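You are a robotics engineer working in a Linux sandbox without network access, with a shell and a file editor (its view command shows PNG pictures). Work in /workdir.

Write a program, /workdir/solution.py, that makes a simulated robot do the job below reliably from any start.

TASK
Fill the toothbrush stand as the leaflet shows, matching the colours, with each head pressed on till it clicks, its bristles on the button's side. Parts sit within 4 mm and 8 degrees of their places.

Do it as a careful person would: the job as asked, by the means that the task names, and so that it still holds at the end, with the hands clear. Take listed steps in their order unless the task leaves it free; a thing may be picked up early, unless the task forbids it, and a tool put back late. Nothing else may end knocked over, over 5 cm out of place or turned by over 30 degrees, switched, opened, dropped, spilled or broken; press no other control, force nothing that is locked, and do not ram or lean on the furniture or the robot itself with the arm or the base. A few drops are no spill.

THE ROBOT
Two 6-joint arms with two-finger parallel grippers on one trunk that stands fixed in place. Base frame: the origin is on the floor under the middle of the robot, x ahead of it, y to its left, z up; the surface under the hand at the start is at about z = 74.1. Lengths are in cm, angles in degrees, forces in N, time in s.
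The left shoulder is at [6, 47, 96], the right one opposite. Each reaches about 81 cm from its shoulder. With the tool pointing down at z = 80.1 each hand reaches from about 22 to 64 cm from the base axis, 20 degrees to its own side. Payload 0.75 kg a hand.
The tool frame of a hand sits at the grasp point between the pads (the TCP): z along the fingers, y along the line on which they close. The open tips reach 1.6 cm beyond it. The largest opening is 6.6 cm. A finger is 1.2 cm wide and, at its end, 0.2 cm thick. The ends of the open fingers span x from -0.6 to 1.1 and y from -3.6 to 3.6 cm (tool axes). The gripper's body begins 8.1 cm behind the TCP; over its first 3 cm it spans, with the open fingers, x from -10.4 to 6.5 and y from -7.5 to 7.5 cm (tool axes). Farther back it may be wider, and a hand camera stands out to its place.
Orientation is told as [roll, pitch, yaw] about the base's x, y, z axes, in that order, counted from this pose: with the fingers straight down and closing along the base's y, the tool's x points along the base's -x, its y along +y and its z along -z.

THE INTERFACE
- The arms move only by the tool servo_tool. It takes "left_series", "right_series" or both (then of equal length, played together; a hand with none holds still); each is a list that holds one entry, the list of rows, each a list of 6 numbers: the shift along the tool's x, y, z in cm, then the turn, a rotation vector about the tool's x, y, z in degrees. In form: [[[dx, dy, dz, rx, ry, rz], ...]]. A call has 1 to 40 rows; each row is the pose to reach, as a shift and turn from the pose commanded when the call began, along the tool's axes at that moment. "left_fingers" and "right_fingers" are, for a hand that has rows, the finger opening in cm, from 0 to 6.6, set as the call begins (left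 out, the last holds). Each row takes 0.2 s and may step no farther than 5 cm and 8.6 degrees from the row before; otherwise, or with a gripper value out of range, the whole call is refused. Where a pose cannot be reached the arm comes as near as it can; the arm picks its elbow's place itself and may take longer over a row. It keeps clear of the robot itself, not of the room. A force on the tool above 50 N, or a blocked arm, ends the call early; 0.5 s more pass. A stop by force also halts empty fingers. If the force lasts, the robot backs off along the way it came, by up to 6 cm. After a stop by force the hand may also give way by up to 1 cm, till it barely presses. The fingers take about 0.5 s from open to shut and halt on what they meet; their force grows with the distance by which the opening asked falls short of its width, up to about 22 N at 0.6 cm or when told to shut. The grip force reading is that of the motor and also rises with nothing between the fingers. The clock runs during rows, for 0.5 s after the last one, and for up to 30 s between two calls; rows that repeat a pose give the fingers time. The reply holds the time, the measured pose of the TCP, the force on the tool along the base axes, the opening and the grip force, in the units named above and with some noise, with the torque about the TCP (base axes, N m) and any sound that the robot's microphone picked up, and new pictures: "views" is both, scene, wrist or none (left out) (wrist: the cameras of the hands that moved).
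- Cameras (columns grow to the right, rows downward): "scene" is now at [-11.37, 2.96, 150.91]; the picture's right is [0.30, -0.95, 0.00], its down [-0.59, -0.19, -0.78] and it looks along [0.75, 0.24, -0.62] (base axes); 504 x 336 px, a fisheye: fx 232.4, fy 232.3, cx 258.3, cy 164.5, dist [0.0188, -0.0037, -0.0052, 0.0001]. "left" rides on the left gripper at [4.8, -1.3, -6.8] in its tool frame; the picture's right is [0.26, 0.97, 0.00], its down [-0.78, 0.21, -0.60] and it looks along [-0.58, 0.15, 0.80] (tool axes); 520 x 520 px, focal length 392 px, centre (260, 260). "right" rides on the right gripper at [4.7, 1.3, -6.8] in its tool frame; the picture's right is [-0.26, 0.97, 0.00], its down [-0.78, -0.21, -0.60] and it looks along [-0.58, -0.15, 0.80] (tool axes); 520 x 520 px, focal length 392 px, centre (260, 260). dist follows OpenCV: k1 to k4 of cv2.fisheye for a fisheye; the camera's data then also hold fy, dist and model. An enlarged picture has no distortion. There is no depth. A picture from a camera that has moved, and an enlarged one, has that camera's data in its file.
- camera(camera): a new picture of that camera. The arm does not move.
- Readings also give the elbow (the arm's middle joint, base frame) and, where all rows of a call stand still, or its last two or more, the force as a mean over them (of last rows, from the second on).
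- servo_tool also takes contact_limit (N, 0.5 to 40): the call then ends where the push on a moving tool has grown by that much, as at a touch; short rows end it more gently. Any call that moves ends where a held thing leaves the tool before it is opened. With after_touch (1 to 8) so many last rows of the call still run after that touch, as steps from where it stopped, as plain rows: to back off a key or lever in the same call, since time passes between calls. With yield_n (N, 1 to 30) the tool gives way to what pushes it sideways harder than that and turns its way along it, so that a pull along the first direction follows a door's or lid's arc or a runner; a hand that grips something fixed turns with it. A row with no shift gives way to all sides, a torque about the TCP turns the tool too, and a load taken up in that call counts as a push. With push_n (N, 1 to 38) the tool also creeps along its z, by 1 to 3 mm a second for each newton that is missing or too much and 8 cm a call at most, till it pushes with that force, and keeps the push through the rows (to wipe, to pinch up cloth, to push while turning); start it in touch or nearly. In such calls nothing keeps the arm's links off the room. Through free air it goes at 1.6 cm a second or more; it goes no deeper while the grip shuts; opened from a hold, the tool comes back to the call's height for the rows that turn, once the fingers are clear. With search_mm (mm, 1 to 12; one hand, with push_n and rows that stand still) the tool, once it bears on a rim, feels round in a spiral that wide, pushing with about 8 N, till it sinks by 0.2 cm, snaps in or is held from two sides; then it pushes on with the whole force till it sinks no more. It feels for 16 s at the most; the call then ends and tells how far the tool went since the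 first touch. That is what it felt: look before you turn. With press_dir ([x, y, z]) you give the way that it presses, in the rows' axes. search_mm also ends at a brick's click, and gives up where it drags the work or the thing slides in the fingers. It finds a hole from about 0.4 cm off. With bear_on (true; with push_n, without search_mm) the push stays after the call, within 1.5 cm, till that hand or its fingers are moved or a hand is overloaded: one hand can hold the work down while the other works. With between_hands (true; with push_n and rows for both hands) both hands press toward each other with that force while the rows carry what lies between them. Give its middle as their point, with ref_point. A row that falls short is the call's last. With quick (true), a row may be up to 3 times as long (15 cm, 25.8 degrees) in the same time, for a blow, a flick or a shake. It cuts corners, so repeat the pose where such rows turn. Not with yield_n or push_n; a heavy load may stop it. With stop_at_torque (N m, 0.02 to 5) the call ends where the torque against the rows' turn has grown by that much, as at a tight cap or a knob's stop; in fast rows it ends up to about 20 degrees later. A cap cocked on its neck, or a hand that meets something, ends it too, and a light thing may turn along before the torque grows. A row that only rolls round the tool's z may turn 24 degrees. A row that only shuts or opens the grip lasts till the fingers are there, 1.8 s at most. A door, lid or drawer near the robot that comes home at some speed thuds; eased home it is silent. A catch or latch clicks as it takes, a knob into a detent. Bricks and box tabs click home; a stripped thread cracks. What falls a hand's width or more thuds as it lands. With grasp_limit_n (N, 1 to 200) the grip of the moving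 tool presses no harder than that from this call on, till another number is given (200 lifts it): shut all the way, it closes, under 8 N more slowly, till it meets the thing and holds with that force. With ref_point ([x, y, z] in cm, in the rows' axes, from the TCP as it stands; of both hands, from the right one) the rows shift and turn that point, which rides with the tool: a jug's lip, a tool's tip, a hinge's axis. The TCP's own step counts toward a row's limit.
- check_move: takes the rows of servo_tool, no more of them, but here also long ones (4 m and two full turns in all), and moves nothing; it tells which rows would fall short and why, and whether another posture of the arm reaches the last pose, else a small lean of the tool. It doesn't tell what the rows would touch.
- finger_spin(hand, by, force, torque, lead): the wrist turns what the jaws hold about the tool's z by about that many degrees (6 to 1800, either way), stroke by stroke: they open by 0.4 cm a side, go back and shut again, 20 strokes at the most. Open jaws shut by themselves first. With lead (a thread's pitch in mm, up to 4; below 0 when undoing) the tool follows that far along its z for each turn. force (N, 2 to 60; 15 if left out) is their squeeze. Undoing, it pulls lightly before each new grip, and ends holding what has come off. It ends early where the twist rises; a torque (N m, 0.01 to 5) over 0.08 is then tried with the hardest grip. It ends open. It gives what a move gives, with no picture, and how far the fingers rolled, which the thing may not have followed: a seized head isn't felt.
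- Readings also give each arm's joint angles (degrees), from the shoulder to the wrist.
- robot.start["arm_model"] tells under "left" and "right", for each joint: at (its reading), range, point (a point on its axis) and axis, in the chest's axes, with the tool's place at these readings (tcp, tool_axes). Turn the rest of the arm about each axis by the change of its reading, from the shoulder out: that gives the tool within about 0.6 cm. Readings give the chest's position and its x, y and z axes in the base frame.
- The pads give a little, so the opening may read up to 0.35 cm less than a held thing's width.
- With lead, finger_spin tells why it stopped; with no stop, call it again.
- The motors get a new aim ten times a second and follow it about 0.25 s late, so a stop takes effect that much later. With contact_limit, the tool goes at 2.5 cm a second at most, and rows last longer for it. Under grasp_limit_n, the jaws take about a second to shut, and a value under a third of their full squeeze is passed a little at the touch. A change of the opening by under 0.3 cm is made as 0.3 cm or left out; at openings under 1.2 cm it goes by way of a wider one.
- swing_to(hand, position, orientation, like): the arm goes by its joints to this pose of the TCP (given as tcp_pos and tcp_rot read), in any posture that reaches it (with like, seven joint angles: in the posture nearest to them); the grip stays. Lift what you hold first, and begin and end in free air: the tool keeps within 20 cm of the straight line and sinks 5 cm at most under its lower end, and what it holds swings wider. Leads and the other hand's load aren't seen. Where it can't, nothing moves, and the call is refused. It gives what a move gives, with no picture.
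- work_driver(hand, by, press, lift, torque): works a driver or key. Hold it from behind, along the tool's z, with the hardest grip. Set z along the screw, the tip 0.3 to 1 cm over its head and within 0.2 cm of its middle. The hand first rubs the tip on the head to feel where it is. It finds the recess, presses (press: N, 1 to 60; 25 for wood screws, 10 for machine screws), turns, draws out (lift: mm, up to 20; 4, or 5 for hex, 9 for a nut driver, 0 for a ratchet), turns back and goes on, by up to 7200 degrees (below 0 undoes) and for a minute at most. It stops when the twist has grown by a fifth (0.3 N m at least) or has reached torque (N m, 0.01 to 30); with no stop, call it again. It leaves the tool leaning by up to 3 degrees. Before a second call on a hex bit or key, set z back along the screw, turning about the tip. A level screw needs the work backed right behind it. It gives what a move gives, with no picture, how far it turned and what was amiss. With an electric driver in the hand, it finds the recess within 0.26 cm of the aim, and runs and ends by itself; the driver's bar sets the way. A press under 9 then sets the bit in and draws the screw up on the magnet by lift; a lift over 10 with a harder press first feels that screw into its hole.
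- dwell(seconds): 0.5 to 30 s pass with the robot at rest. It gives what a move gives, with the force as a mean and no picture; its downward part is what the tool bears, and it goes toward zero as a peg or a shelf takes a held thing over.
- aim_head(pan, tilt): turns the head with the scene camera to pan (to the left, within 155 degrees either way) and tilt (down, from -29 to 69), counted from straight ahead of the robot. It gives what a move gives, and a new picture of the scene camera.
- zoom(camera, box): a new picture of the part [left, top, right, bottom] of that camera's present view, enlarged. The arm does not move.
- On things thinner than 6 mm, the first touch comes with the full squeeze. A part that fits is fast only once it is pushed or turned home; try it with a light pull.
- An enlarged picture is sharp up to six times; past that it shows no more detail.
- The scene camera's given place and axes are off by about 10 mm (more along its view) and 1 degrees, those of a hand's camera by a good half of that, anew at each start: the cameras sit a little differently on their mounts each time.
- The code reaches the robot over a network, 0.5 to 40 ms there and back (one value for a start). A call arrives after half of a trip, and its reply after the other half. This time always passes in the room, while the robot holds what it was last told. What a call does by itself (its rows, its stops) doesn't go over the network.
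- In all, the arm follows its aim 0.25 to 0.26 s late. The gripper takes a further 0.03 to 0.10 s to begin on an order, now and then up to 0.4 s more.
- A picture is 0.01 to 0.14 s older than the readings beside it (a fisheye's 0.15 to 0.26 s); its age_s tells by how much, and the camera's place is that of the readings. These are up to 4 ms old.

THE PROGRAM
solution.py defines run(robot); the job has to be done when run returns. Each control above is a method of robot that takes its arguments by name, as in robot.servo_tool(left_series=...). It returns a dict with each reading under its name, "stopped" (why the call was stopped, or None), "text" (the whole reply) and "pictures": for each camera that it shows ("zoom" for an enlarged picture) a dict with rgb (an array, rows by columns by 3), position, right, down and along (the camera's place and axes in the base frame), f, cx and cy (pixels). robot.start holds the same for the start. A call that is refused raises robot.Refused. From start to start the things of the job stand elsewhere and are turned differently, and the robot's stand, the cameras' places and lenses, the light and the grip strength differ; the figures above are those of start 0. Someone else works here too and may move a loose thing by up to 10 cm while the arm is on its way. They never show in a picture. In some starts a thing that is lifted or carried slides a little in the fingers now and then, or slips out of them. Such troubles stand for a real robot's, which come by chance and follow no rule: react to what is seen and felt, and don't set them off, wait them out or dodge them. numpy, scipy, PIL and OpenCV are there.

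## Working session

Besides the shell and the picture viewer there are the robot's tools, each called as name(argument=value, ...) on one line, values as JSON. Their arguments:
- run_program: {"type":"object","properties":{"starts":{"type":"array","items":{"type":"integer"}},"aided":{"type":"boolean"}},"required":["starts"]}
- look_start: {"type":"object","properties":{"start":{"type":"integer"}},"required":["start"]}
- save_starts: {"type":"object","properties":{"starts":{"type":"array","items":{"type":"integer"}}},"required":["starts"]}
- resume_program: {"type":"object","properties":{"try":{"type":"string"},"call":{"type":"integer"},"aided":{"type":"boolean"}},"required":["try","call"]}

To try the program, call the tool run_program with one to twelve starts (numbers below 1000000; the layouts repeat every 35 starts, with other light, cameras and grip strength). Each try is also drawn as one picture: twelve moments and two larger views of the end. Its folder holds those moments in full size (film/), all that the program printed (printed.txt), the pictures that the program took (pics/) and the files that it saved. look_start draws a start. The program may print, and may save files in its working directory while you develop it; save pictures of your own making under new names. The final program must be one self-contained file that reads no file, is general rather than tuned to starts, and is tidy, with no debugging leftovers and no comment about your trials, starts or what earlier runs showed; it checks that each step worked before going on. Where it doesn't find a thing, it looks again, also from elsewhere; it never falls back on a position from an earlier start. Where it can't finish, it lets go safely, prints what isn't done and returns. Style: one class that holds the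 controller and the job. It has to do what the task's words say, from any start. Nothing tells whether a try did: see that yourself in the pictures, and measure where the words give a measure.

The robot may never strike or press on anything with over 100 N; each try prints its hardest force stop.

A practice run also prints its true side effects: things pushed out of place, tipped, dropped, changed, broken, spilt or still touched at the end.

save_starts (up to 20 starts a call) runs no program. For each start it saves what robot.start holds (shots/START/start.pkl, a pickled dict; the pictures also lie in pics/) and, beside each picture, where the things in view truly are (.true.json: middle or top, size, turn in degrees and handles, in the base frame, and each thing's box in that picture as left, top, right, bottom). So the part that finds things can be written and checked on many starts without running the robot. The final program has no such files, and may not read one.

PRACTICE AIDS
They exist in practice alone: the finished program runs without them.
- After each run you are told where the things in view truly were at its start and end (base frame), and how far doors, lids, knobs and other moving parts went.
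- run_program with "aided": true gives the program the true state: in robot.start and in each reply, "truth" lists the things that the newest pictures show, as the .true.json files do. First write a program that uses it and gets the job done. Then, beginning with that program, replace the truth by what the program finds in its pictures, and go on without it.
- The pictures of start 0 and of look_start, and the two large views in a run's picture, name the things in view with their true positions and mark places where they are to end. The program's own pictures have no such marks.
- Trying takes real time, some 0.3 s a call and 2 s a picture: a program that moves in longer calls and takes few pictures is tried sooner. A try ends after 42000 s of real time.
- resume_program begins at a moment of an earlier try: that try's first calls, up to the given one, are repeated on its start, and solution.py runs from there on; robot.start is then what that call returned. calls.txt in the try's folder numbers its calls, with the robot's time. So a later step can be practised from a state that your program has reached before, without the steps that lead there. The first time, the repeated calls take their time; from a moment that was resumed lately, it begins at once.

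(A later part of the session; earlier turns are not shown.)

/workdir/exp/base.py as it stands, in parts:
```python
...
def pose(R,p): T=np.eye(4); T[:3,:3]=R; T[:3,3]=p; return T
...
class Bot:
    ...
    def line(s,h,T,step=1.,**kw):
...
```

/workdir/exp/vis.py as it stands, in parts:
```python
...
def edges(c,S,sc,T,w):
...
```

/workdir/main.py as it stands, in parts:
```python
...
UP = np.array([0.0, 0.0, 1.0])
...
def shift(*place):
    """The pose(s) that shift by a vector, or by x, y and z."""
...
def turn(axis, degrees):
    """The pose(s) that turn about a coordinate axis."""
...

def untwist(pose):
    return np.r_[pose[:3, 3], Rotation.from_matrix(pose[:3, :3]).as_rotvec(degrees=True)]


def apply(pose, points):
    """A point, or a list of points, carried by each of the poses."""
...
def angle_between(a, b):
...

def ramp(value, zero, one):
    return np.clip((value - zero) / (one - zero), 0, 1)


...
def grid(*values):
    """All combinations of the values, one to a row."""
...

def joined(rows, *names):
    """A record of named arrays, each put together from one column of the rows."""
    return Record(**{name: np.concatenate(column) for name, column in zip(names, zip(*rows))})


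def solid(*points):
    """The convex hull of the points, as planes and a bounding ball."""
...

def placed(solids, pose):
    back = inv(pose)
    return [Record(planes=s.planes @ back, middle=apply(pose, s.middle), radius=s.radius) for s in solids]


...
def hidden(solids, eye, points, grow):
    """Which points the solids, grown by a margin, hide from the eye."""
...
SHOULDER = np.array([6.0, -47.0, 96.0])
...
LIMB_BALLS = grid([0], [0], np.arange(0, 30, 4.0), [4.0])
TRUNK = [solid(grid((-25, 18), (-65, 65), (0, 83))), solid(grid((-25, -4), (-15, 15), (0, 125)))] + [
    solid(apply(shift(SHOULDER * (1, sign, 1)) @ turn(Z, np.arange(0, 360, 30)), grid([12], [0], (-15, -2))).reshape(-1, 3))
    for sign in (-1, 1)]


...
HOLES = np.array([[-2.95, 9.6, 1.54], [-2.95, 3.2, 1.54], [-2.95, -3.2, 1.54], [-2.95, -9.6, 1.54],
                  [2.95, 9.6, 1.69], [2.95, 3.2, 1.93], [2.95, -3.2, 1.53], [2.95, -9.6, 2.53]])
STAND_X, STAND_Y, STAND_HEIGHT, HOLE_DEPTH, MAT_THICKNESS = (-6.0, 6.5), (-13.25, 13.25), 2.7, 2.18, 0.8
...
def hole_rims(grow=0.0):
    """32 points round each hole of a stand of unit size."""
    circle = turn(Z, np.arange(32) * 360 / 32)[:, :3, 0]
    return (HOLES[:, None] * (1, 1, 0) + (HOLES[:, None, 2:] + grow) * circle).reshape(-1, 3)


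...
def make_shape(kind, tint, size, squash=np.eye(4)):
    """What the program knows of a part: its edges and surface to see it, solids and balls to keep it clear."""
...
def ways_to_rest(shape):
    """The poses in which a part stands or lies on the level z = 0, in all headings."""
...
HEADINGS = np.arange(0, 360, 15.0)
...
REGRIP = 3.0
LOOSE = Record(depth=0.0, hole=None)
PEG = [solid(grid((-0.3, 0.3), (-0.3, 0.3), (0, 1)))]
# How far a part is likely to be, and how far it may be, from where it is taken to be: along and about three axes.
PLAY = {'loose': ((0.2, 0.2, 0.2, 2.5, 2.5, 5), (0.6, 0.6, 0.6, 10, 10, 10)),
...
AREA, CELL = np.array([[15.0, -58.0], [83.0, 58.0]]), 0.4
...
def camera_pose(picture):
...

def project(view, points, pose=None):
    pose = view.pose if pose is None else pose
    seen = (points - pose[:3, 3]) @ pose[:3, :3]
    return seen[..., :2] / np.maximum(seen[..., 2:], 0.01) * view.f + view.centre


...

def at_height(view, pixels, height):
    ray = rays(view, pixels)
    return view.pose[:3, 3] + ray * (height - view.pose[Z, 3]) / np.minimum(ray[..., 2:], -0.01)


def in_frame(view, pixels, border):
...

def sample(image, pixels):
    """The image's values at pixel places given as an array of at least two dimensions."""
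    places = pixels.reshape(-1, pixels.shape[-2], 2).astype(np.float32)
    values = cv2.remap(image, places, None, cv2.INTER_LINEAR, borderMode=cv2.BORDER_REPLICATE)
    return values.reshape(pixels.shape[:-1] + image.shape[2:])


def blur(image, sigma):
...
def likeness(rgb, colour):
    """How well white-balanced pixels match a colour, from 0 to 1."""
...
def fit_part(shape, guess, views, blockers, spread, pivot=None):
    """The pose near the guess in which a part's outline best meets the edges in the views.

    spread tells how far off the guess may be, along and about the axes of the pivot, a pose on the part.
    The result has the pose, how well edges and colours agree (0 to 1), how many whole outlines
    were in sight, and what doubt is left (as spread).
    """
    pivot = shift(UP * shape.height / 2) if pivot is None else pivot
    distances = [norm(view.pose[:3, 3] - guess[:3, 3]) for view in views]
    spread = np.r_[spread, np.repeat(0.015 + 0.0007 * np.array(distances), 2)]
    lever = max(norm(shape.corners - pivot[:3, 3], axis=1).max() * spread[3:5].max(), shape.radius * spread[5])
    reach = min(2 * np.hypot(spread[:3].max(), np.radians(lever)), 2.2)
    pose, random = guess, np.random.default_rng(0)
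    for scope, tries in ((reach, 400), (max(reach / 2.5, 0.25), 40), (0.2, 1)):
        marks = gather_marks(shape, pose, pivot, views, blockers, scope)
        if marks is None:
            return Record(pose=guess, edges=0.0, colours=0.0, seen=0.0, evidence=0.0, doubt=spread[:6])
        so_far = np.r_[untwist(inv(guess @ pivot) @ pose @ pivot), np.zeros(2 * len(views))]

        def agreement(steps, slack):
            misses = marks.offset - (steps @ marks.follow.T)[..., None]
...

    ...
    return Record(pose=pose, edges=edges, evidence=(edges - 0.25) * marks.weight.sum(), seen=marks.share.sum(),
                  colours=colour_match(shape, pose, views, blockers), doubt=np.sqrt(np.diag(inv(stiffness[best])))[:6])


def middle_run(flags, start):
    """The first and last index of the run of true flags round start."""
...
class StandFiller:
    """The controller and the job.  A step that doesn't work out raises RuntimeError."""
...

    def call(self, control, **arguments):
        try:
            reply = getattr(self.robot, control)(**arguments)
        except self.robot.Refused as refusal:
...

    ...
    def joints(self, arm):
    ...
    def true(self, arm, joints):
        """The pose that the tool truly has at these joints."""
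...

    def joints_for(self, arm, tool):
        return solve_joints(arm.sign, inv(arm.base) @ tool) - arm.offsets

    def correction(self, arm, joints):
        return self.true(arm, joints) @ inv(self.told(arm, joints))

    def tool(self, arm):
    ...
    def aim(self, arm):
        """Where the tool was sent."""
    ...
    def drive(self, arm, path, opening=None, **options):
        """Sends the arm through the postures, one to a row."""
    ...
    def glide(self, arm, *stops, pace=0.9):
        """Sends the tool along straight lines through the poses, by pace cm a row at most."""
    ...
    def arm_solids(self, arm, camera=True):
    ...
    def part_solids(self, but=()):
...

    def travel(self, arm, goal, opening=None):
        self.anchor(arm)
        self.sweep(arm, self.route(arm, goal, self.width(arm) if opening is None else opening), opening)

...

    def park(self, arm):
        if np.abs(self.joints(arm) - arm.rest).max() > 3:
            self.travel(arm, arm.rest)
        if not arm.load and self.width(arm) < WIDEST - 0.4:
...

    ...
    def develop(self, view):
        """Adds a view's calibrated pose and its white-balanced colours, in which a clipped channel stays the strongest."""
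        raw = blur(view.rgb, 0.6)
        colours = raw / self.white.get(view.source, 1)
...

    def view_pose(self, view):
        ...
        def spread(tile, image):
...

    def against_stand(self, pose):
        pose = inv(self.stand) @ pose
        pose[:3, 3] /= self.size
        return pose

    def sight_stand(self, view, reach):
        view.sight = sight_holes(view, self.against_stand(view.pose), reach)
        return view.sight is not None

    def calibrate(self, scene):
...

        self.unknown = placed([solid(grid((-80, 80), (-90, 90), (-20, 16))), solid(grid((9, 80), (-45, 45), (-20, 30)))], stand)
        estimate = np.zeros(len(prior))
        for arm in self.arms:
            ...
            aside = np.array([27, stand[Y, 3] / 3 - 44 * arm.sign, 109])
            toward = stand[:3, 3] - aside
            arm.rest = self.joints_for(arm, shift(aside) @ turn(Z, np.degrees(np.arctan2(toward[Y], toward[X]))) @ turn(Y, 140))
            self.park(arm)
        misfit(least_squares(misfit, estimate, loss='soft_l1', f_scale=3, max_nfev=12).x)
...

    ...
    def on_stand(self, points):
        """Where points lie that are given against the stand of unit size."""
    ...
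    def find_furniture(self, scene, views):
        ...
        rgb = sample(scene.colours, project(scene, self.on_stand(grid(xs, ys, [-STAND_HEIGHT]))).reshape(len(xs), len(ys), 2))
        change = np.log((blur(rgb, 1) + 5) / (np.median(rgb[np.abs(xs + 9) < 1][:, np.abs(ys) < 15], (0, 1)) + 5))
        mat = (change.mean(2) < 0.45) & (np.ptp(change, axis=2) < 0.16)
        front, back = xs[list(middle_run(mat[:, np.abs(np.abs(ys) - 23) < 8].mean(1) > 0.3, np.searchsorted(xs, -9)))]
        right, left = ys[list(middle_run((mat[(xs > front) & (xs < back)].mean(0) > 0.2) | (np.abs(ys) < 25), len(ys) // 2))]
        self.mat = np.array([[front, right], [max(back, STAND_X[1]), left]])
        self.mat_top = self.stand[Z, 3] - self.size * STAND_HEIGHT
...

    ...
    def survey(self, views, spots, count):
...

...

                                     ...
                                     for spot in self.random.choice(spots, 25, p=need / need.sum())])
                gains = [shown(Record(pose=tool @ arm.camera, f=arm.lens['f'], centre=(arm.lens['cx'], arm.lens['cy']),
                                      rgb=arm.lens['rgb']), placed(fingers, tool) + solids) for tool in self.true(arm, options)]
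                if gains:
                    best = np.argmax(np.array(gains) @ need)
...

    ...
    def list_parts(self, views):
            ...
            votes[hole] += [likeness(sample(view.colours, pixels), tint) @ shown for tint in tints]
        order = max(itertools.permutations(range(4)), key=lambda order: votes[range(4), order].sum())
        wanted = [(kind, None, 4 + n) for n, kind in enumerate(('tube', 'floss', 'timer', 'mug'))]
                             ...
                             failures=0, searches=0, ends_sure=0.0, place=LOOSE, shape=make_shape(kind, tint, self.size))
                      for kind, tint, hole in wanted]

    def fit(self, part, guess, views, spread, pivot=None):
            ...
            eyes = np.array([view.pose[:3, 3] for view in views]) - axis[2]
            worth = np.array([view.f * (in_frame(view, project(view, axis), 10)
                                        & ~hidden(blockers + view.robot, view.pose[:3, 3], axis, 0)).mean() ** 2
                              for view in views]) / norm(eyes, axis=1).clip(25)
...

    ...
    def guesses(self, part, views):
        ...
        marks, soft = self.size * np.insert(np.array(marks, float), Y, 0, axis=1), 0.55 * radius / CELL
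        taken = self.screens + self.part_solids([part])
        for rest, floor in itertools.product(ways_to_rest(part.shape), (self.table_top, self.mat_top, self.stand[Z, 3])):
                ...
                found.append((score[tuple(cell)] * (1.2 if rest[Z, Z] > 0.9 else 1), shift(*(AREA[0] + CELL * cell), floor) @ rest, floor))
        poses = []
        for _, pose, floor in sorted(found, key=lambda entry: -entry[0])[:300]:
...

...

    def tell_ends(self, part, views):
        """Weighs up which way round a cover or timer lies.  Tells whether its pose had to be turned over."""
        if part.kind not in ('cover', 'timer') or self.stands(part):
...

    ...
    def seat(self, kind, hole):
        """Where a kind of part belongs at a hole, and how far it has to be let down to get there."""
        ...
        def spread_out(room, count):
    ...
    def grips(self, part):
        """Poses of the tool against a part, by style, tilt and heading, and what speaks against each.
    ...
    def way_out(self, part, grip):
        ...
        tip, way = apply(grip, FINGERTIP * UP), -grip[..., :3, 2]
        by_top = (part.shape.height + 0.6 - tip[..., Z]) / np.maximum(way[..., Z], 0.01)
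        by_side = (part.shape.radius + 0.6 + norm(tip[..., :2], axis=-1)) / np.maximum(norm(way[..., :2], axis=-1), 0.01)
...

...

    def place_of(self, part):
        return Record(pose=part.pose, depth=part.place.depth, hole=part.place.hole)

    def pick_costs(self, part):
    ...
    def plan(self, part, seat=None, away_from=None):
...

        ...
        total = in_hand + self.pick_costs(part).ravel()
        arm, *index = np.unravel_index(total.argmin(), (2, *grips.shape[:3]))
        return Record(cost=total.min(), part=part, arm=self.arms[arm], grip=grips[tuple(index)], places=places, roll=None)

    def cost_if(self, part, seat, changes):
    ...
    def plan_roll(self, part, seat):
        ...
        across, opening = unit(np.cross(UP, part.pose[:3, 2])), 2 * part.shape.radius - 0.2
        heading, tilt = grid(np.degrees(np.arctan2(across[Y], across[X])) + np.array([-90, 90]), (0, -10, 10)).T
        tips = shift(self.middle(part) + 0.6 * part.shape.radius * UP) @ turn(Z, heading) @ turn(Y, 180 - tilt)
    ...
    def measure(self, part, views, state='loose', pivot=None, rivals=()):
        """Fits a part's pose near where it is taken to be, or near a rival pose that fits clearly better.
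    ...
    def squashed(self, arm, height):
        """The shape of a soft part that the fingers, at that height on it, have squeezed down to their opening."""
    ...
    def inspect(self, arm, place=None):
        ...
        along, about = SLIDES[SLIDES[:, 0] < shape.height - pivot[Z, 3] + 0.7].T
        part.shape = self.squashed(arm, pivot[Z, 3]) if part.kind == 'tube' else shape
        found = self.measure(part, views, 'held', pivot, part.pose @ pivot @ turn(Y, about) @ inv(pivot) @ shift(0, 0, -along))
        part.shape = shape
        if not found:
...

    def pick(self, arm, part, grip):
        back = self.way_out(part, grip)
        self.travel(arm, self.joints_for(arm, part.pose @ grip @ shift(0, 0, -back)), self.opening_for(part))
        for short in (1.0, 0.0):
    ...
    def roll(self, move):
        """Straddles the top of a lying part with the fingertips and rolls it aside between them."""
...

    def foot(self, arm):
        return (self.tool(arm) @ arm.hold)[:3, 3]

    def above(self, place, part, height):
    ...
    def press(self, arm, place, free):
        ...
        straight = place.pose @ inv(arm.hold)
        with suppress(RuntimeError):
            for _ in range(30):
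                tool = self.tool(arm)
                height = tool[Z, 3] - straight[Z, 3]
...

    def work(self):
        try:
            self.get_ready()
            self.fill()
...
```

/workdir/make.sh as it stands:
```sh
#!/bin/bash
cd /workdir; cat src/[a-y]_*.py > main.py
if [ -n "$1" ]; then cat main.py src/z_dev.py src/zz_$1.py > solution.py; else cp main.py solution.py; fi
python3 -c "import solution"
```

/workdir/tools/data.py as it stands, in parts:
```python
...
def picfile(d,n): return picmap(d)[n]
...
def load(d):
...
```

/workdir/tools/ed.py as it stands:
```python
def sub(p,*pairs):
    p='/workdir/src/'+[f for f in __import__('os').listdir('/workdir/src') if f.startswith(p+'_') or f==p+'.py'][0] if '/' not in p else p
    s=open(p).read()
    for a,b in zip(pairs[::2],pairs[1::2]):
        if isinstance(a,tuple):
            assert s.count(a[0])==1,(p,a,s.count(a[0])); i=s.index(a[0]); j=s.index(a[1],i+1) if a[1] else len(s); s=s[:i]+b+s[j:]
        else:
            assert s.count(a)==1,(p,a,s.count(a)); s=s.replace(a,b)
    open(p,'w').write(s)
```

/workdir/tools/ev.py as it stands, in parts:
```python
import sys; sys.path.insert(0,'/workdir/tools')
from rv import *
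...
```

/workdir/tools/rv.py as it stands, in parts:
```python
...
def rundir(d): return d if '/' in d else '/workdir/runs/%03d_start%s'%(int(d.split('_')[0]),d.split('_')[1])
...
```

```bash
cd /workdir; awk 'length>120 {print substr(FILENAME,5,1)":"FNR":"$0}' src/[a-y]_*.py; python3 - <<'E'
import ast,re,collections
s=open('/workdir/main.py').read(); t=ast.parse(s)
names=[n.name for n in ast.walk(t) if isinstance(n,ast.FunctionDef)]+[x.id for n in t.body if isinstance(n,ast.Assign) for tg in n.targets for x in ast.walk(tg) if isinstance(x,ast.Name)]
print('unused',[n for n in names if len(re.findall(r'\b%s\b'%n,s))<2])
st=collections.Counter(n.attr for n in ast.walk(t) if isinstance(n,ast.Attribute) and isinstance(n.ctx,ast.Load))
kw={k.arg for n in ast.walk(t) if isinstance(n,ast.Call) and getattr(n.func,'id','')=='Record' for k in n.keywords}|{n.attr for n in ast.walk(t) if isinstance(n,ast.Attribute) and isinstance(n.ctx,ast.Store)}
print('attrs never read',[k for k in kw if k and not st[k]])
for f in ast.walk(t):
    if isinstance(f,ast.FunctionDef):
        L={n.id for n in ast.walk(f) if isinstance(n,ast.Name) and isinstance(n.ctx,ast.Load)}
        S={n.id for n in ast.walk(f) if isinstance(n,ast.Name) and isinstance(n.ctx,ast.Store)}|{a.arg for a in f.args.args}
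        if S-L-{'_'}: print(f.name,S-L-{'_'})
print('no doc',[f.name for f in ast.walk(t) if isinstance(f,ast.FunctionDef) and not ast.get_docstring(f)])
E
```

```text
a:180:        balls += list(grid(np.linspace(back + radius, front - radius, 3), np.array([-1, 1]) * (opening / 2 + radius), [z], [radius]))
a:205:    solid(apply(shift(SHOULDER * (1, sign, 1)) @ turn(Z, np.arange(0, 360, 30)), grid([12], [0], (-15, -2))).reshape(-1, 3))
b:59:    rings = np.array([size * apply(pose, circle * np.r_[np.broadcast_to(r, 2) + 1e-3, 0] + z * UP) for z, r, _ in sections])
b:67:            edges.append((rings[i] + share * band, band / count, onward[i] - rings[i], np.roll(normals[i], 1, 0), normals[i],
b:89:    crease = edges.convex & (angle_between(edges.normal, edges.next_normal) > 60) & np.isin(edges.colour, ('white', 'bristle'))
c:183:    merit = (peak > before) * (peak >= after) * strength ** 2 / (strength ** 2 + 0.05 * strength + 0.04 ** 2 + skew ** 2)
c:185:    offset = (np.arange(2 - count, count - 1) + np.clip((before - after) / (before - 2 * peak + after - 1e-6) / 2, -1, 1))
c:254:            force = weighted @ ((pull * misses).sum(2) / pull.sum(2))[..., None] - ((steps + so_far) / spread ** 2)[..., None]
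d:34:        self.clicked |= any(line.startswith('heard') and ('snap' in line or 'click' in line) for line in reply['text'].splitlines())
d:43:        return shift(self.readings[f'{arm.name}_tcp_pos']) @ turn(Z, yaw) @ turn(Y, pitch) @ turn(X, roll) @ turn(Y, 180)
d:109:            pace = max(norm(steps[:, :3], axis=1).max() / (3.2 if arm.load else 4.2), norm(steps[:, 3:], axis=1).max() / 7.5,
d:205:        path = self.joints_for(arm, shift(0, 0, np.arange(0, self.mat_top + 20 - self.aim(arm)[Z, 3], 1.5)) @ self.aim(arm))
e:7:        reply = self.call('camera', camera=name) if box is None else self.call('zoom', camera=name, box=list(map(float, box)))
e:10:        view = Record(rgb=np.array(picture['rgb'], np.uint8), f=picture['f'], told=camera_pose(picture), arm=arm, source=source,
e:16:        """Adds a view's calibrated pose and its white-balanced colours, in which a clipped channel stays the strongest."""
e:53:            return cv2.warpAffine(image.astype(np.float32), np.c_[scale * np.eye(2), view.centre - scale * tile.centre], frame)
e:116:            return np.concatenate([x] + [v.sight.weight @ untwist(inv(v.sight.pose) @ self.against_stand(self.view_pose(v)))
e:119:        self.unknown = placed([solid(grid((-80, 80), (-90, 90), (-20, 16))), solid(grid((9, 80), (-45, 45), (-20, 30)))], stand)
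e:143:            arm.rest = self.joints_for(arm, shift(aside) @ turn(Z, np.degrees(np.arctan2(toward[Y], toward[X]))) @ turn(Y, 140))
e:164:        rgb = sample(scene.colours, project(scene, self.on_stand(grid(xs, ys, [-STAND_HEIGHT]))).reshape(len(xs), len(ys), 2))
e:168:        right, left = ys[list(middle_run((mat[(xs > front) & (xs < back)].mean(0) > 0.2) | (np.abs(ys) < 25), len(ys) // 2))]
e:173:        self.screens = [solid(*self.on_stand(corners + 1.5 * turn(Z, np.arange(0, 360, 30))[:, None, :3, 0])), self.find_leaflet(views)]
e:196:        face = points.mean(0) + grid((places[first] - 1.5, places[last + 4] + 1.5), heights / upward[Z]) @ [along, upward]
e:205:            return (in_frame(view, project(view, spots), 25) & ~hidden(blockers, eye, spots, 0)) * ramp(norm(spots - eye, axis=1), 75, 35)
e:215:                                      rgb=arm.lens['rgb']), placed(fingers, tool) + solids) for tool in self.true(arm, options)]
f:8:            dot = self.on_stand(grid([STAND_X[0] - 0.05], HOLES[hole, Y] + np.linspace(-0.6, 0.6, 5), np.linspace(-2, -0.7, 5)))
f:16:        self.parts = [Record(kind=kind, tint=tint, hole=hole, name=f'{tint} {kind}' if tint else kind, pose=None, done=False,
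f:17:                             failures=0, searches=0, ends_sure=0.0, place=LOOSE, shape=make_shape(kind, tint, self.size))
f:76:        for rest, floor in itertools.product(ways_to_rest(part.shape), (self.table_top, self.mat_top, self.stand[Z, 3])):
f:80:                score = score + cv2.warpAffine(layer, np.c_[np.eye(2), [-y / CELL, -x / CELL]], layer.shape[::-1]) ** 0.5
f:83:            for cell in np.argwhere((score > max(0.03, 0.4 * score.max())) & (score == cv2.dilate(score, np.ones((7, 7))))):
f:84:                found.append((score[tuple(cell)] * (1.2 if rest[Z, Z] > 0.9 else 1), shift(*(AREA[0] + CELL * cell), floor) @ rest, floor))
f:100:            if any(norm(apply(pose, middle) - apply(old, middle)) < 1.3 and norm(untwist(inv(old) @ pose)[3:]) < 35 for old in tried):
f:161:        return sum(np.log(sample(blur(view.colours, 2), project(view, bulbs))[0] + 10) @ (1, -0.55, -0.45) for view in views
f:162:                   if (in_frame(view, project(view, bulbs), 3) & ~hidden(blockers + view.robot, view.pose[:3, 3], bulbs, 0.2)).all())
g:32:            lying = [pose for spot in spread_out(np.minimum(room, inside + 1) - part.shape.radius, 4) for pose in spot @ lying]
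g:56:        rank, tilt, heading = np.meshgrid(np.arange(len(styles)), tilts + 2.9 * part.failures % 7.5, HEADINGS, indexing='ij')
g:72:        by_side = (part.shape.radius + 0.6 + norm(tip[..., :2], axis=-1)) / np.maximum(norm(way[..., :2], axis=-1), 0.01)
g:87:            firm = self.ground + self.pegs + self.screens[:1] + [s for p in beneath for s in placed(p.shape.solids, p.pose)]
g:121:        efforts = np.stack([np.roll(efforts, -n, -1) for n in range(len(HEADINGS))], 1).reshape(len(places), len(HEADINGS), -1)
g:131:        return Record(cost=total.min(), part=part, arm=self.arms[arm], grip=grips[tuple(index)], places=places, roll=None)
h:67:        found = self.measure(part, views, 'held', pivot, part.pose @ pivot @ turn(Y, about) @ inv(pivot) @ shift(0, 0, -along))
h:187:                self.glide(arm, shift((-0.4 if strain > 0.5 else -0.7) * UP) @ self.true(arm, arm.target + 0.6 * bent), pace=0.5)
h:219:        """Brings the held part to a place and lets it go.  Without sight, it is let go where it first bears on something."""
i:11:        self.pegs = [s for part in self.parts if part.kind == 'head' and part.pose is not None for s in placed(PEG, part.pose)]
i:148:            self.drive(arm, self.joints_for(arm, shift(0, 0, -np.linspace(0, height, 40)) @ self.aim(arm)), contact_limit=10)
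unused ['__init__']
attrs never read ['doubt']
told {'self'}
true {'self'}
joints_for {'self'}
askew {'self'}
stands {'self'}
middle {'self'}
way_out {'self'}
place_of {'self'}
above {'self'}
no doc ['untwist', 'unit', 'angle_between', 'ramp', 'placed', 'camera_pose', 'project', 'rays', 'at_height', 'in_frame', 'blur', 'run', 'contrast', '__init__', 'new_arm', 'call', 'other', 'joints', 'width', 'joints_for', 'correction', 'open_fingers', 'shut_fingers', 'arm_solids', 'part_solids', 'obstacles', 'travel', 'park', 'view_pose', 'against_stand', 'sight_stand', 'sits_right', 'stands', 'middle', 'opening_for', 'place_of', 'pick', 'foot', 'draw_back', 'table_spots', 'work', 'agreement', 'length', 'free', 'spread', 'draw', 'misfit', 'shown', 'at', 'spread_out', 'sought_from', 'distance']
```

```bash
cd /workdir; cp -r src /tmp/src_before_tidy; cat > /tmp/tidy.py <<'E'
import sys; sys.path.insert(0,'tools')
from ed import sub
sub('a',
"""        balls += list(grid(np.linspace(back + radius, front - radius, 3), np.array([-1, 1]) * (opening / 2 + radius), [z], [radius]))
""","""        side = opening / 2 + radius
        balls += list(grid(np.linspace(back + radius, front - radius, 3), (-side, side), [z], [radius]))
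""",
"""TRUNK = [solid(grid((-25, 18), (-65, 65), (0, 83))), solid(grid((-25, -4), (-15, 15), (0, 125)))] + [
    solid(apply(shift(SHOULDER * (1, sign, 1)) @ turn(Z, np.arange(0, 360, 30)), grid([12], [0], (-15, -2))).reshape(-1, 3))
    for sign in (-1, 1)]
""","""TRUNK = [solid(grid((-25, 18), (-65, 65), (0, 83))), solid(grid((-25, -4), (-15, 15), (0, 125)))]
TRUNK += [solid(*(SHOULDER * (1, sign, 1) + 12 * circle(12) + z * UP for z in (-15, -2))) for sign in (-1, 1)]
""",
'''def joined(rows''','''def circle(count):
    """Points spaced evenly round the level unit circle."""
    return turn(Z, np.arange(count) * 360 / count)[:, :3, 0]


def joined(rows''',
'''def untwist(pose):
''','''def untwist(pose):
    """The shift and rotation vector of a pose."""
''',
'''def ramp(value, zero, one):
''','''def bearing(vector):
    return np.degrees(np.arctan2(vector[Y], vector[X]))


def ramp(value, zero, one):
    """Goes evenly from 0 to 1 as the value goes from zero to one, and is level beyond."""
''',
'''def placed(solids, pose):
''','''def placed(solids, pose):
    """The solids, carried by a pose."""
''')
sub('b',
"""    circle = turn(Z, np.arange(32) * 360 / 32)[:, :3, 0]
    return (HOLES[:, None] * (1, 1, 0) + (HOLES[:, None, 2:] + grow) * circle).reshape(-1, 3)
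""","""    return (HOLES[:, None] * (1, 1, 0) + (HOLES[:, None, 2:] + grow) * circle(32)).reshape(-1, 3)
""",
"""    circle = turn(Z, np.arange(32) * 360 / 32)[:, :3, 0]
    rings = np.array([size * apply(pose, circle * np.r_[np.broadcast_to(r, 2) + 1e-3, 0] + z * UP) for z, r, _ in sections])
""","""    rings = np.array([size * apply(pose, circle(32) * np.r_[np.broadcast_to(r, 2) + 1e-3, 0] + z * UP)
                      for z, r, _ in sections])
""",
"""np.roll(normals[i], 1, 0), normals[i],
                          [colours[i]] * 32""","""np.roll(normals[i], 1, 0),
                          normals[i], [colours[i]] * 32""",
"""    crease = edges.convex & (angle_between(edges.normal, edges.next_normal) > 60) & np.isin(edges.colour, ('white', 'bristle'))
    edges.seam = crease | (edges.colour != edges.next_colour)
""","""    crease = edges.convex & (angle_between(edges.normal, edges.next_normal) > 60)
    edges.seam = (crease & np.isin(edges.colour, ('white', 'bristle'))) | (edges.colour != edges.next_colour)
""")
sub('c',
"""    merit = (peak > before) * (peak >= after) * strength ** 2 / (strength ** 2 + 0.05 * strength + 0.04 ** 2 + skew ** 2)
""","""    crest = (peak > before) * (peak >= after)
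    merit = crest * strength ** 2 / (strength ** 2 + 0.05 * strength + 0.04 ** 2 + skew ** 2)
""",
"""    offset = (np.arange(2 - count, count - 1) + np.clip((before - after) / (before - 2 * peak + after - 1e-6) / 2, -1, 1))
""","""    fine = np.clip((before - after) / (before - 2 * peak + after - 1e-6) / 2, -1, 1)
    offset = np.arange(2 - count, count - 1) + fine
""",
"""            force = weighted @ ((pull * misses).sum(2) / pull.sum(2))[..., None] - ((steps + so_far) / spread ** 2)[..., None]
""","""            miss = (pull * misses).sum(2) / pull.sum(2)
            force = weighted @ miss[..., None] - ((steps + so_far) / spread ** 2)[..., None]
""",
"""how well edges and colours agree (0 to 1), how many whole outlines
    were in sight, and what doubt is left (as spread).""","""how well edges and colours agree (0 to 1), how much edge bears
    the pose out, and how many whole outlines were in sight.""",
", evidence=0.0, doubt=spread[:6])",", evidence=0.0)",
", doubt=np.sqrt(np.diag(inv(stiffness[best])))[:6])",")",
'''def project(view, points, pose=None):
''','''def project(view, points, pose=None):
    """The pixels at which a view shows the points."""
''',
'''def at_height(view, pixels, height):
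''','''def at_height(view, pixels, height):
    """The points at that height which a view shows at the pixels."""
''')
sub('d',
"""        self.clicked |= any(line.startswith('heard') and ('snap' in line or 'click' in line) for line in reply['text'].splitlines())
""","""        sounds = ' '.join(line for line in reply['text'].splitlines() if line.startswith('heard'))
        self.clicked |= 'snap' in sounds or 'click' in sounds
""",
"""        return shift(self.readings[f'{arm.name}_tcp_pos']) @ turn(Z, yaw) @ turn(Y, pitch) @ turn(X, roll) @ turn(Y, 180)
""","""        place = shift(self.readings[f'{arm.name}_tcp_pos'])
        return place @ turn(Z, yaw) @ turn(Y, pitch) @ turn(X, roll) @ turn(Y, 180)
""",
"""(3.2 if arm.load else 4.2), norm(steps[:, 3:], axis=1).max() / 7.5,
                       np.abs""","""(3.2 if arm.load else 4.2),
                       norm(steps[:, 3:], axis=1).max() / 7.5, np.abs""",
"""        path = self.joints_for(arm, shift(0, 0, np.arange(0, self.mat_top + 20 - self.aim(arm)[Z, 3], 1.5)) @ self.aim(arm))
""","""        heights = np.arange(0, self.mat_top + 20 - self.aim(arm)[Z, 3], 1.5)
        path = self.joints_for(arm, shift(0, 0, heights) @ self.aim(arm))
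""",
'''    def call(self, control, **arguments):
''','''    def call(self, control, **arguments):
        """Calls a control of the robot, and notes its readings and whether something clicked."""
''',
'''    def joints_for(self, arm, tool):
''','''    def joints_for(self, arm, tool):
        """The joints at which the tool truly has this pose."""
''',
'''    def correction(self, arm, joints):
''','''    def correction(self, arm, joints):
        """What turns a pose that the motors tell into the true one."""
''',
'''    def travel(self, arm, goal, opening=None):
''','''    def travel(self, arm, goal, opening=None):
        """Goes to a posture by a clear way."""
''',
'''    def park(self, arm):
''','''    def park(self, arm):
        """Takes the hand to the side, from where its camera overlooks the stand."""
''')
sub('e',
('''        reply = self.call('camera', camera=name) if box''','''        raw = blur'''),
'''        if box is None:
            source, reply = name, self.call('camera', camera=name)
        else:
            source, reply = 'zoom', self.call('zoom', camera=name, box=list(map(float, box)))
        picture = reply['pictures'][source]
        view = Record(rgb=np.array(picture['rgb'], np.uint8), f=picture['f'], told=camera_pose(picture), source=source,
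                      centre=np.array([picture['cx'], picture['cy']]) - 0.5, arm=arm, joints=arm and self.joints(arm),
                      robot=TRUNK + [s for a in self.arms for s in self.arm_solids(a, camera=a is not arm)])
        return self.develop(view)

    def develop(self, view):
        """Adds a view's calibrated pose and its white-balanced colours; a clipped channel stays the strongest."""
''',
"""            return cv2.warpAffine(image.astype(np.float32), np.c_[scale * np.eye(2), view.centre - scale * tile.centre], frame)
""","""            mapping = np.c_[scale * np.eye(2), view.centre - scale * tile.centre]
            return cv2.warpAffine(image.astype(np.float32), mapping, frame)
""",
("""            return np.concatenate([x] + [v.sight.weight""","""        estimate = np.zeros"""),
"""            misses = [untwist(inv(v.sight.pose) @ self.against_stand(self.view_pose(v))) for v in views]
            return np.concatenate([x] + [v.sight.weight @ miss for v, miss in zip(views, misses)])

        self.unknown = placed(UNEXPLORED, stand)
""",
"""            toward = stand[:3, 3] - aside
            arm.rest = self.joints_for(arm, shift(aside) @ turn(Z, np.degrees(np.arctan2(toward[Y], toward[X]))) @ turn(Y, 140))
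""","""            arm.rest = self.joints_for(arm, shift(aside) @ turn(Z, bearing(stand[:3, 3] - aside)) @ turn(Y, 140))
""",
("""        rgb = sample(scene.colours, project(scene, self.on_stand(grid(xs""","""        change ="""),
"""        level = self.on_stand(grid(xs, ys, [-STAND_HEIGHT])).reshape(len(xs), len(ys), 3)
        rgb = sample(scene.colours, project(scene, level))
""",
("""        front, back = xs[list""","""        self.mat = np.array"""),
"""        along_x = mat[:, np.abs(np.abs(ys) - 23) < 8].mean(1) > 0.3
        front, back = xs[list(middle_run(along_x, np.searchsorted(xs, -9)))]
        along_y = (mat[(xs > front) & (xs < back)].mean(0) > 0.2) | (np.abs(ys) < 25)
        right, left = ys[list(middle_run(along_y, len(ys) // 2))]
""",
"1.5 * turn(Z, np.arange(0, 360, 30))[:, None, :3, 0]))","1.5 * circle(12)[:, None]))",
"""        face = points.mean(0) + grid((places[first] - 1.5, places[last + 4] + 1.5), heights / upward[Z]) @ [along, upward]
""","""        sides = places[first] - 1.5, places[last + 4] + 1.5
        face = points.mean(0) + grid(sides, heights / upward[Z]) @ [along, upward]
""",
"""            return (in_frame(view, project(view, spots), 25) & ~hidden(blockers, eye, spots, 0)) * ramp(norm(spots - eye, axis=1), 75, 35)
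""","""            return in_sight(view, spots, blockers, 25) * ramp(norm(spots - eye, axis=1), 75, 35)
""",
("""                gains = [shown(Record(""","""                if gains:"""),
"""                lens = {'f': arm.lens['f'], 'centre': (arm.lens['cx'], arm.lens['cy']), 'rgb': arm.lens['rgb']}
                gains = [shown(Record(pose=tool @ arm.camera, **lens), placed(fingers, tool) + solids)
                         for tool in self.true(arm, options)]
""",
'''    def against_stand(self, pose):
''','''    def against_stand(self, pose):
        """A pose as seen from the stand of unit size."""
''',
'''    def sight_stand(self, view, reach):
''','''    def sight_stand(self, view, reach):
        """Notes where the stand's holes put a view's camera.  Tells whether they were made out."""
''')
sub('b','''PEG = [solid''','''# The peg on which a new head stands, and the room round the stand that is shunned till it has been looked over.
PEG = [solid''',
'''# How far a part is likely to be''','''UNEXPLORED = [solid(grid((-80, 80), (-90, 90), (-20, 16))), solid(grid((9, 80), (-45, 45), (-20, 30)))]
# How far a part is likely to be''',
'''LOOSE = Record''','''# The place of a part that is in no seat.
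LOOSE = Record''')
sub('c','''def sample(image''','''def in_sight(view, points, blockers, border, grow=0.0):
    """Which points lie within a view's frame and clear of the blockers."""
    return in_frame(view, project(view, points), border) & ~hidden(blockers, view.pose[:3, 3], points, grow)


def sample(image''')
sub('f',
("""            dot = self.on_stand(""","""        order = max"""),
"""            across = HOLES[hole, Y] + np.linspace(-0.6, 0.6, 5)
            dot = self.on_stand(grid([STAND_X[0] - 0.05], across, np.linspace(-2, -0.7, 5)))
            rgb, shown = sample(view.colours, project(view, dot)), in_sight(view, dot, self.screens + view.robot, 2)
            votes[hole] += [likeness(rgb, tint) @ shown for tint in tints]
""",
("""        self.parts = [Record(kind=kind""","""                      for kind, tint, hole in wanted"""),
"""        self.parts = [Record(kind=kind, tint=tint, hole=hole, name=f'{tint} {kind}' if tint else kind,
                             shape=make_shape(kind, tint, self.size), pose=None, place=LOOSE, done=False,
                             failures=0, searches=0, ends_sure=0.0)
""",
"""view.f * (in_frame(view, project(view, axis), 10)
                                        & ~hidden(blockers + view.robot, view.pose[:3, 3], axis, 0)).mean() ** 2""","""view.f * in_sight(view, axis, blockers + view.robot, 10).mean() ** 2""",
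("""        taken = self.screens + self.part_solids([part])""","""        poses = []"""),
"""        taken, floors = self.screens + self.part_solids([part]), (self.table_top, self.mat_top, self.stand[Z, 3])
        for rest, floor in itertools.product(ways_to_rest(part.shape), floors):
            score, favour = 0, 1.2 if rest[Z, Z] > 0.9 else 1
            for x, y, z in apply(rest, marks):
                layer, to_foot = level(floor + z), np.c_[np.eye(2), [-y / CELL, -x / CELL]]
                score = score + cv2.warpAffine(layer, to_foot, layer.shape[::-1]) ** 0.5
            score = (score / len(marks)) ** 2
            score = blur(score, soft) - 0.5 * blur(score, 3 * soft)
            peaks = (score > max(0.03, 0.4 * score.max())) & (score == cv2.dilate(score, np.ones((7, 7))))
            for cell in np.argwhere(peaks):
                found.append((score[tuple(cell)] * favour, shift(*(AREA[0] + CELL * cell), floor) @ rest))
""",
"""< 1.3 and norm(untwist(inv(old) @ pose)[3:]) < 35 for old in tried):""","""< 1.3 and norm(untwist(inv(old) @ pose)[3:]) < 35
                   for old in tried):""",
("""        return sum(np.log(sample(blur""","""
    def tell_ends"""),
"""        return sum(np.log(sample(blur(view.colours, 2), project(view, bulbs))[0] + 10) @ (1, -0.55, -0.45)
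                   for view in views if in_sight(view, bulbs, blockers + view.robot, 3, 0.2).all())
""")
sub('g',
"""            lying = [pose for spot in spread_out(np.minimum(room, inside + 1) - part.shape.radius, 4) for pose in spot @ lying]
""","""            spots = spread_out(np.minimum(room, inside + 1) - part.shape.radius, 4)
            lying = [pose for spot in spots for pose in spot @ lying]
""",
"""        rank, tilt, heading = np.meshgrid(np.arange(len(styles)), tilts + 2.9 * part.failures % 7.5, HEADINGS, indexing='ij')
""","""        variation = 2.9 * part.failures % 7.5
        rank, tilt, heading = np.meshgrid(np.arange(len(styles)), tilts + variation, HEADINGS, indexing='ij')
""",
"""        by_side = (part.shape.radius + 0.6 + norm(tip[..., :2], axis=-1)) / np.maximum(norm(way[..., :2], axis=-1), 0.01)
""","""        by_side = (part.shape.radius + 0.6 + norm(tip[..., :2], axis=-1)) / norm(way[..., :2], axis=-1).clip(0.01)
""",
"np.maximum(way[..., Z], 0.01)","way[..., Z].clip(0.01)",
"""            firm = self.ground + self.pegs + self.screens[:1] + [s for p in beneath for s in placed(p.shape.solids, p.pose)]
""","""            firm = self.ground + self.pegs + self.screens[:1]
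            firm += [s for p in beneath for s in placed(p.shape.solids, p.pose)]
""",
"""        efforts = np.stack([np.roll(efforts, -n, -1) for n in range(len(HEADINGS))], 1).reshape(len(places), len(HEADINGS), -1)
""","""        efforts = np.stack([np.roll(efforts, -n, -1).reshape(len(places), -1) for n in range(len(HEADINGS))], 1)
""",
"""        arm, *index = np.unravel_index(total.argmin(), (2, *grips.shape[:3]))
        return Record(cost=total.min(), part=part, arm=self.arms[arm], grip=grips[tuple(index)], places=places, roll=None)
""","""        grips = grips.reshape(-1, 4, 4)
        arm, grip = divmod(total.argmin(), len(grips))
        return Record(cost=total.min(), part=part, arm=self.arms[arm], grip=grips[grip], places=places, roll=None)
""",
"np.degrees(np.arctan2(across[Y], across[X]))","bearing(across)",
'''    def place_of(self, part):
''','''    def place_of(self, part):
        """The place that a part is in, with the depth from which it has to be drawn."""
''')
sub('h',
"""        part.shape = self.squashed(arm, pivot[Z, 3]) if part.kind == 'tube' else shape
        found = self.measure(part, views, 'held', pivot, part.pose @ pivot @ turn(Y, about) @ inv(pivot) @ shift(0, 0, -along))
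""","""        slid = part.pose @ pivot @ turn(Y, about) @ inv(pivot) @ shift(0, 0, -along)
        part.shape = self.squashed(arm, pivot[Z, 3]) if part.kind == 'tube' else shape
        found = self.measure(part, views, 'held', pivot, slid)
""",
"""                self.glide(arm, shift((-0.4 if strain > 0.5 else -0.7) * UP) @ self.true(arm, arm.target + 0.6 * bent), pace=0.5)
""","""                deeper = shift((-0.4 if strain > 0.5 else -0.7) * UP)
                self.glide(arm, deeper @ self.true(arm, arm.target + 0.6 * bent), pace=0.5)
""",
"""Without sight, it is let go where it first bears on something.""","""Without sight, that is where it first touches.""",
'''    def pick(self, arm, part, grip):
''','''    def pick(self, arm, part, grip):
        """Closes in on a part by sight, grips it and lifts it."""
''',
'''    def foot(self, arm):
''','''    def foot(self, arm):
        """Where the held part's foot is."""
''')
sub('i',
"""        self.pegs = [s for part in self.parts if part.kind == 'head' and part.pose is not None for s in placed(PEG, part.pose)]
        self.unknown = []
""","""        heads = [part.pose for part in self.parts if part.kind == 'head' and part.pose is not None]
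        self.pegs, self.unknown = [s for pose in heads for s in placed(PEG, pose)], []
""",
"""        with suppress(RuntimeError):
            self.drive(arm, self.joints_for(arm, shift(0, 0, -np.linspace(0, height, 40)) @ self.aim(arm)), contact_limit=10)
""","""        path = self.joints_for(arm, shift(0, 0, -np.linspace(0, height, 40)) @ self.aim(arm))
        with suppress(RuntimeError):
            self.drive(arm, path, contact_limit=10)
""",
'''    def work(self):
''','''    def work(self):
        """Does the job as far as it can be done, and tells how it ended."""
''')
E
python3 /tmp/tidy.py && ./make.sh full; awk 'length>120 {print substr(FILENAME,5,1)":"FNR":"$0}' src/[a-y]_*.py; cat tools/data.py | head -30; ls runs/029_start492/pics | head -5
```

```text
import sys,glob,pickle,json,time; sys.path.insert(0,'/workdir')
from main import *
np.set_printoptions(precision=2, suppress=True, linewidth=220)
NAMES={'toothbrush handle':'handle','marker ring':'ring','head cover':'cover','toothpaste':'tube','floss':'floss','timer':'timer','mug':'mug','new brush':'head'}
def kind_of(n):
    for k,v in NAMES.items():
        if k in n: return v,(n.split()[0] if v in('handle','ring') else None)
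    return None,None
import functools
@functools.lru_cache(None)
def picmap(d):
    L=pickle.load(open(d+'/log.pkl','rb')); fs=sorted((f for f in glob.glob(d+'/pics/*.png') if '/000_' not in f),key=lambda f:int(f.split('/')[-1].split('_')[0]))
    return dict(zip([i for i,l in enumerate(L) if i and l[2]['pictures']],fs))
def picfile(d,n): return picmap(d)[n]
def fat(d,v):
    v.rgb=cv2.imread(d+'/'+v.file if hasattr(v,'file') else picfile(d,v.n))[...,::-1].copy(); return v
def load(d):
    _,st,scene,cal,sur=pickle.load(open(d+'/store.pkl','rb'))[0]; L=pickle.load(open(d+'/log.pkl','rb')); T=[]
    for l in L:
        for t in l[2].get('truth',[]):
            if not any(t['name']==u['name'] and norm(np.subtract(t['centre'],u['centre']))<.5 for u in T): T.append(t)
    return Record(d=d,**st,scene=fat(d,scene),cal=[fat(d,v) for v in cal],sur=[fat(d,v) for v in sur],truth=[t for t in T if kind_of(t["name"])[0]])
DIRS=sorted(glob.glob('/workdir/data/start*'),key=lambda s:int(s.split('start')[-1]))
def crop(v,P,size=200,pad=1.25,pts=(),label=''):
    uv=project(v,P); c=(uv.min(0)+uv.max(0))/2; w=(uv.max(0)-uv.min(0)).max()*pad+6; k=size/w
    A=np.c_[k*np.eye(2),size/2-k*c]; im=cv2.warpAffine(v.rgb,A,(size,size),flags=cv2.INTER_CUBIC)
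    for p,col in pts:
        for q in p@A[:,:2].T+A[:,2]:
            if 0<=q[0]<size-1 and 0<=q[1]<size-1: im[int(q[1]+.5),int(q[0]+.5)]=col
    for i,t in enumerate(label.split('\n')): cv2.putText(im,t,(1,10+11*i),0,.36,(255,255,0))
000_left.json
000_left.png
000_right.json
000_right.png
000_scene.json
```

```bash
cd /workdir; export OMP_NUM_THREADS=1 OPENBLAS_NUM_THREADS=1; python3 - <<'E'
import sys; sys.path.insert(0,'tools')
from ed import sub
sub('f',"floor) @ rest))","floor) @ rest, floor))")
E
./make.sh full; awk 'length>120' main.py; cat > tools/replay.py <<'E'
"""replay.py 29_492: feeds a run's recorded replies to main.py and tells where its calls first differ"""
import sys; sys.path.insert(0,'/workdir/tools')
from ev import *
d=rundir(sys.argv[1]); L=pickle.load(open(d+'/log.pkl','rb'))
def reply(n):
    r=dict(L[n][2]); r['pictures']={k:dict(v,rgb=cv2.imread(picfile(d,n) if n else d+'/pics/000_%s.png'%k)[...,::-1].copy()) for k,v in r['pictures'].items()}; return r
class Fake:
    class Refused(Exception): pass
    start=reply(0); n=0; worst=0
    def __getattr__(s,name):
        def f(**kw):
            s.n+=1
            if s.n>=len(L): sys.exit('log ended')
            a,b=L[s.n][:2]
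            if a!=name or set(b)!=set(kw) or any(np.shape(kw[k])!=np.shape(b[k]) for k in kw): sys.exit('%s differs at %d %s %s worst so far %g'%(d,s.n,a,name,s.worst))
            e=max([np.abs(np.subtract(kw[k],b[k])).max() for k in kw if not isinstance(kw[k],str)]+[0]); s.worst=max(s.worst,e)
            if e>3: sys.exit('%s off at %d by %g'%(d,s.n,e))
            return reply(s.n)
        return f
r=Fake(); StandFiller(r).work(); print(d,'replayed',r.n,'of',len(L)-1,'worst',r.worst)
E
(timeout 560 python3 tools/replay.py 29_492 2>&1 | tail -5 &  timeout 560 python3 tools/replay.py 29_496 2>&1 | tail -5; wait)
```

```text
Trying again: the left arm stopped early (stopped in row 14 (left hand): the held thing left the tool; the commanded pose is now the measured one).
/workdir/runs/029_start496 differs at 1119 servo_tool servo_tool worst so far 0
Trying again: the right arm stopped early (stopped in row 17 (right hand): the held thing left the tool; the commanded pose is now the measured one).
The stand is filled.
/workdir/runs/029_start492 replayed 1275 of 1275 worst 0
```

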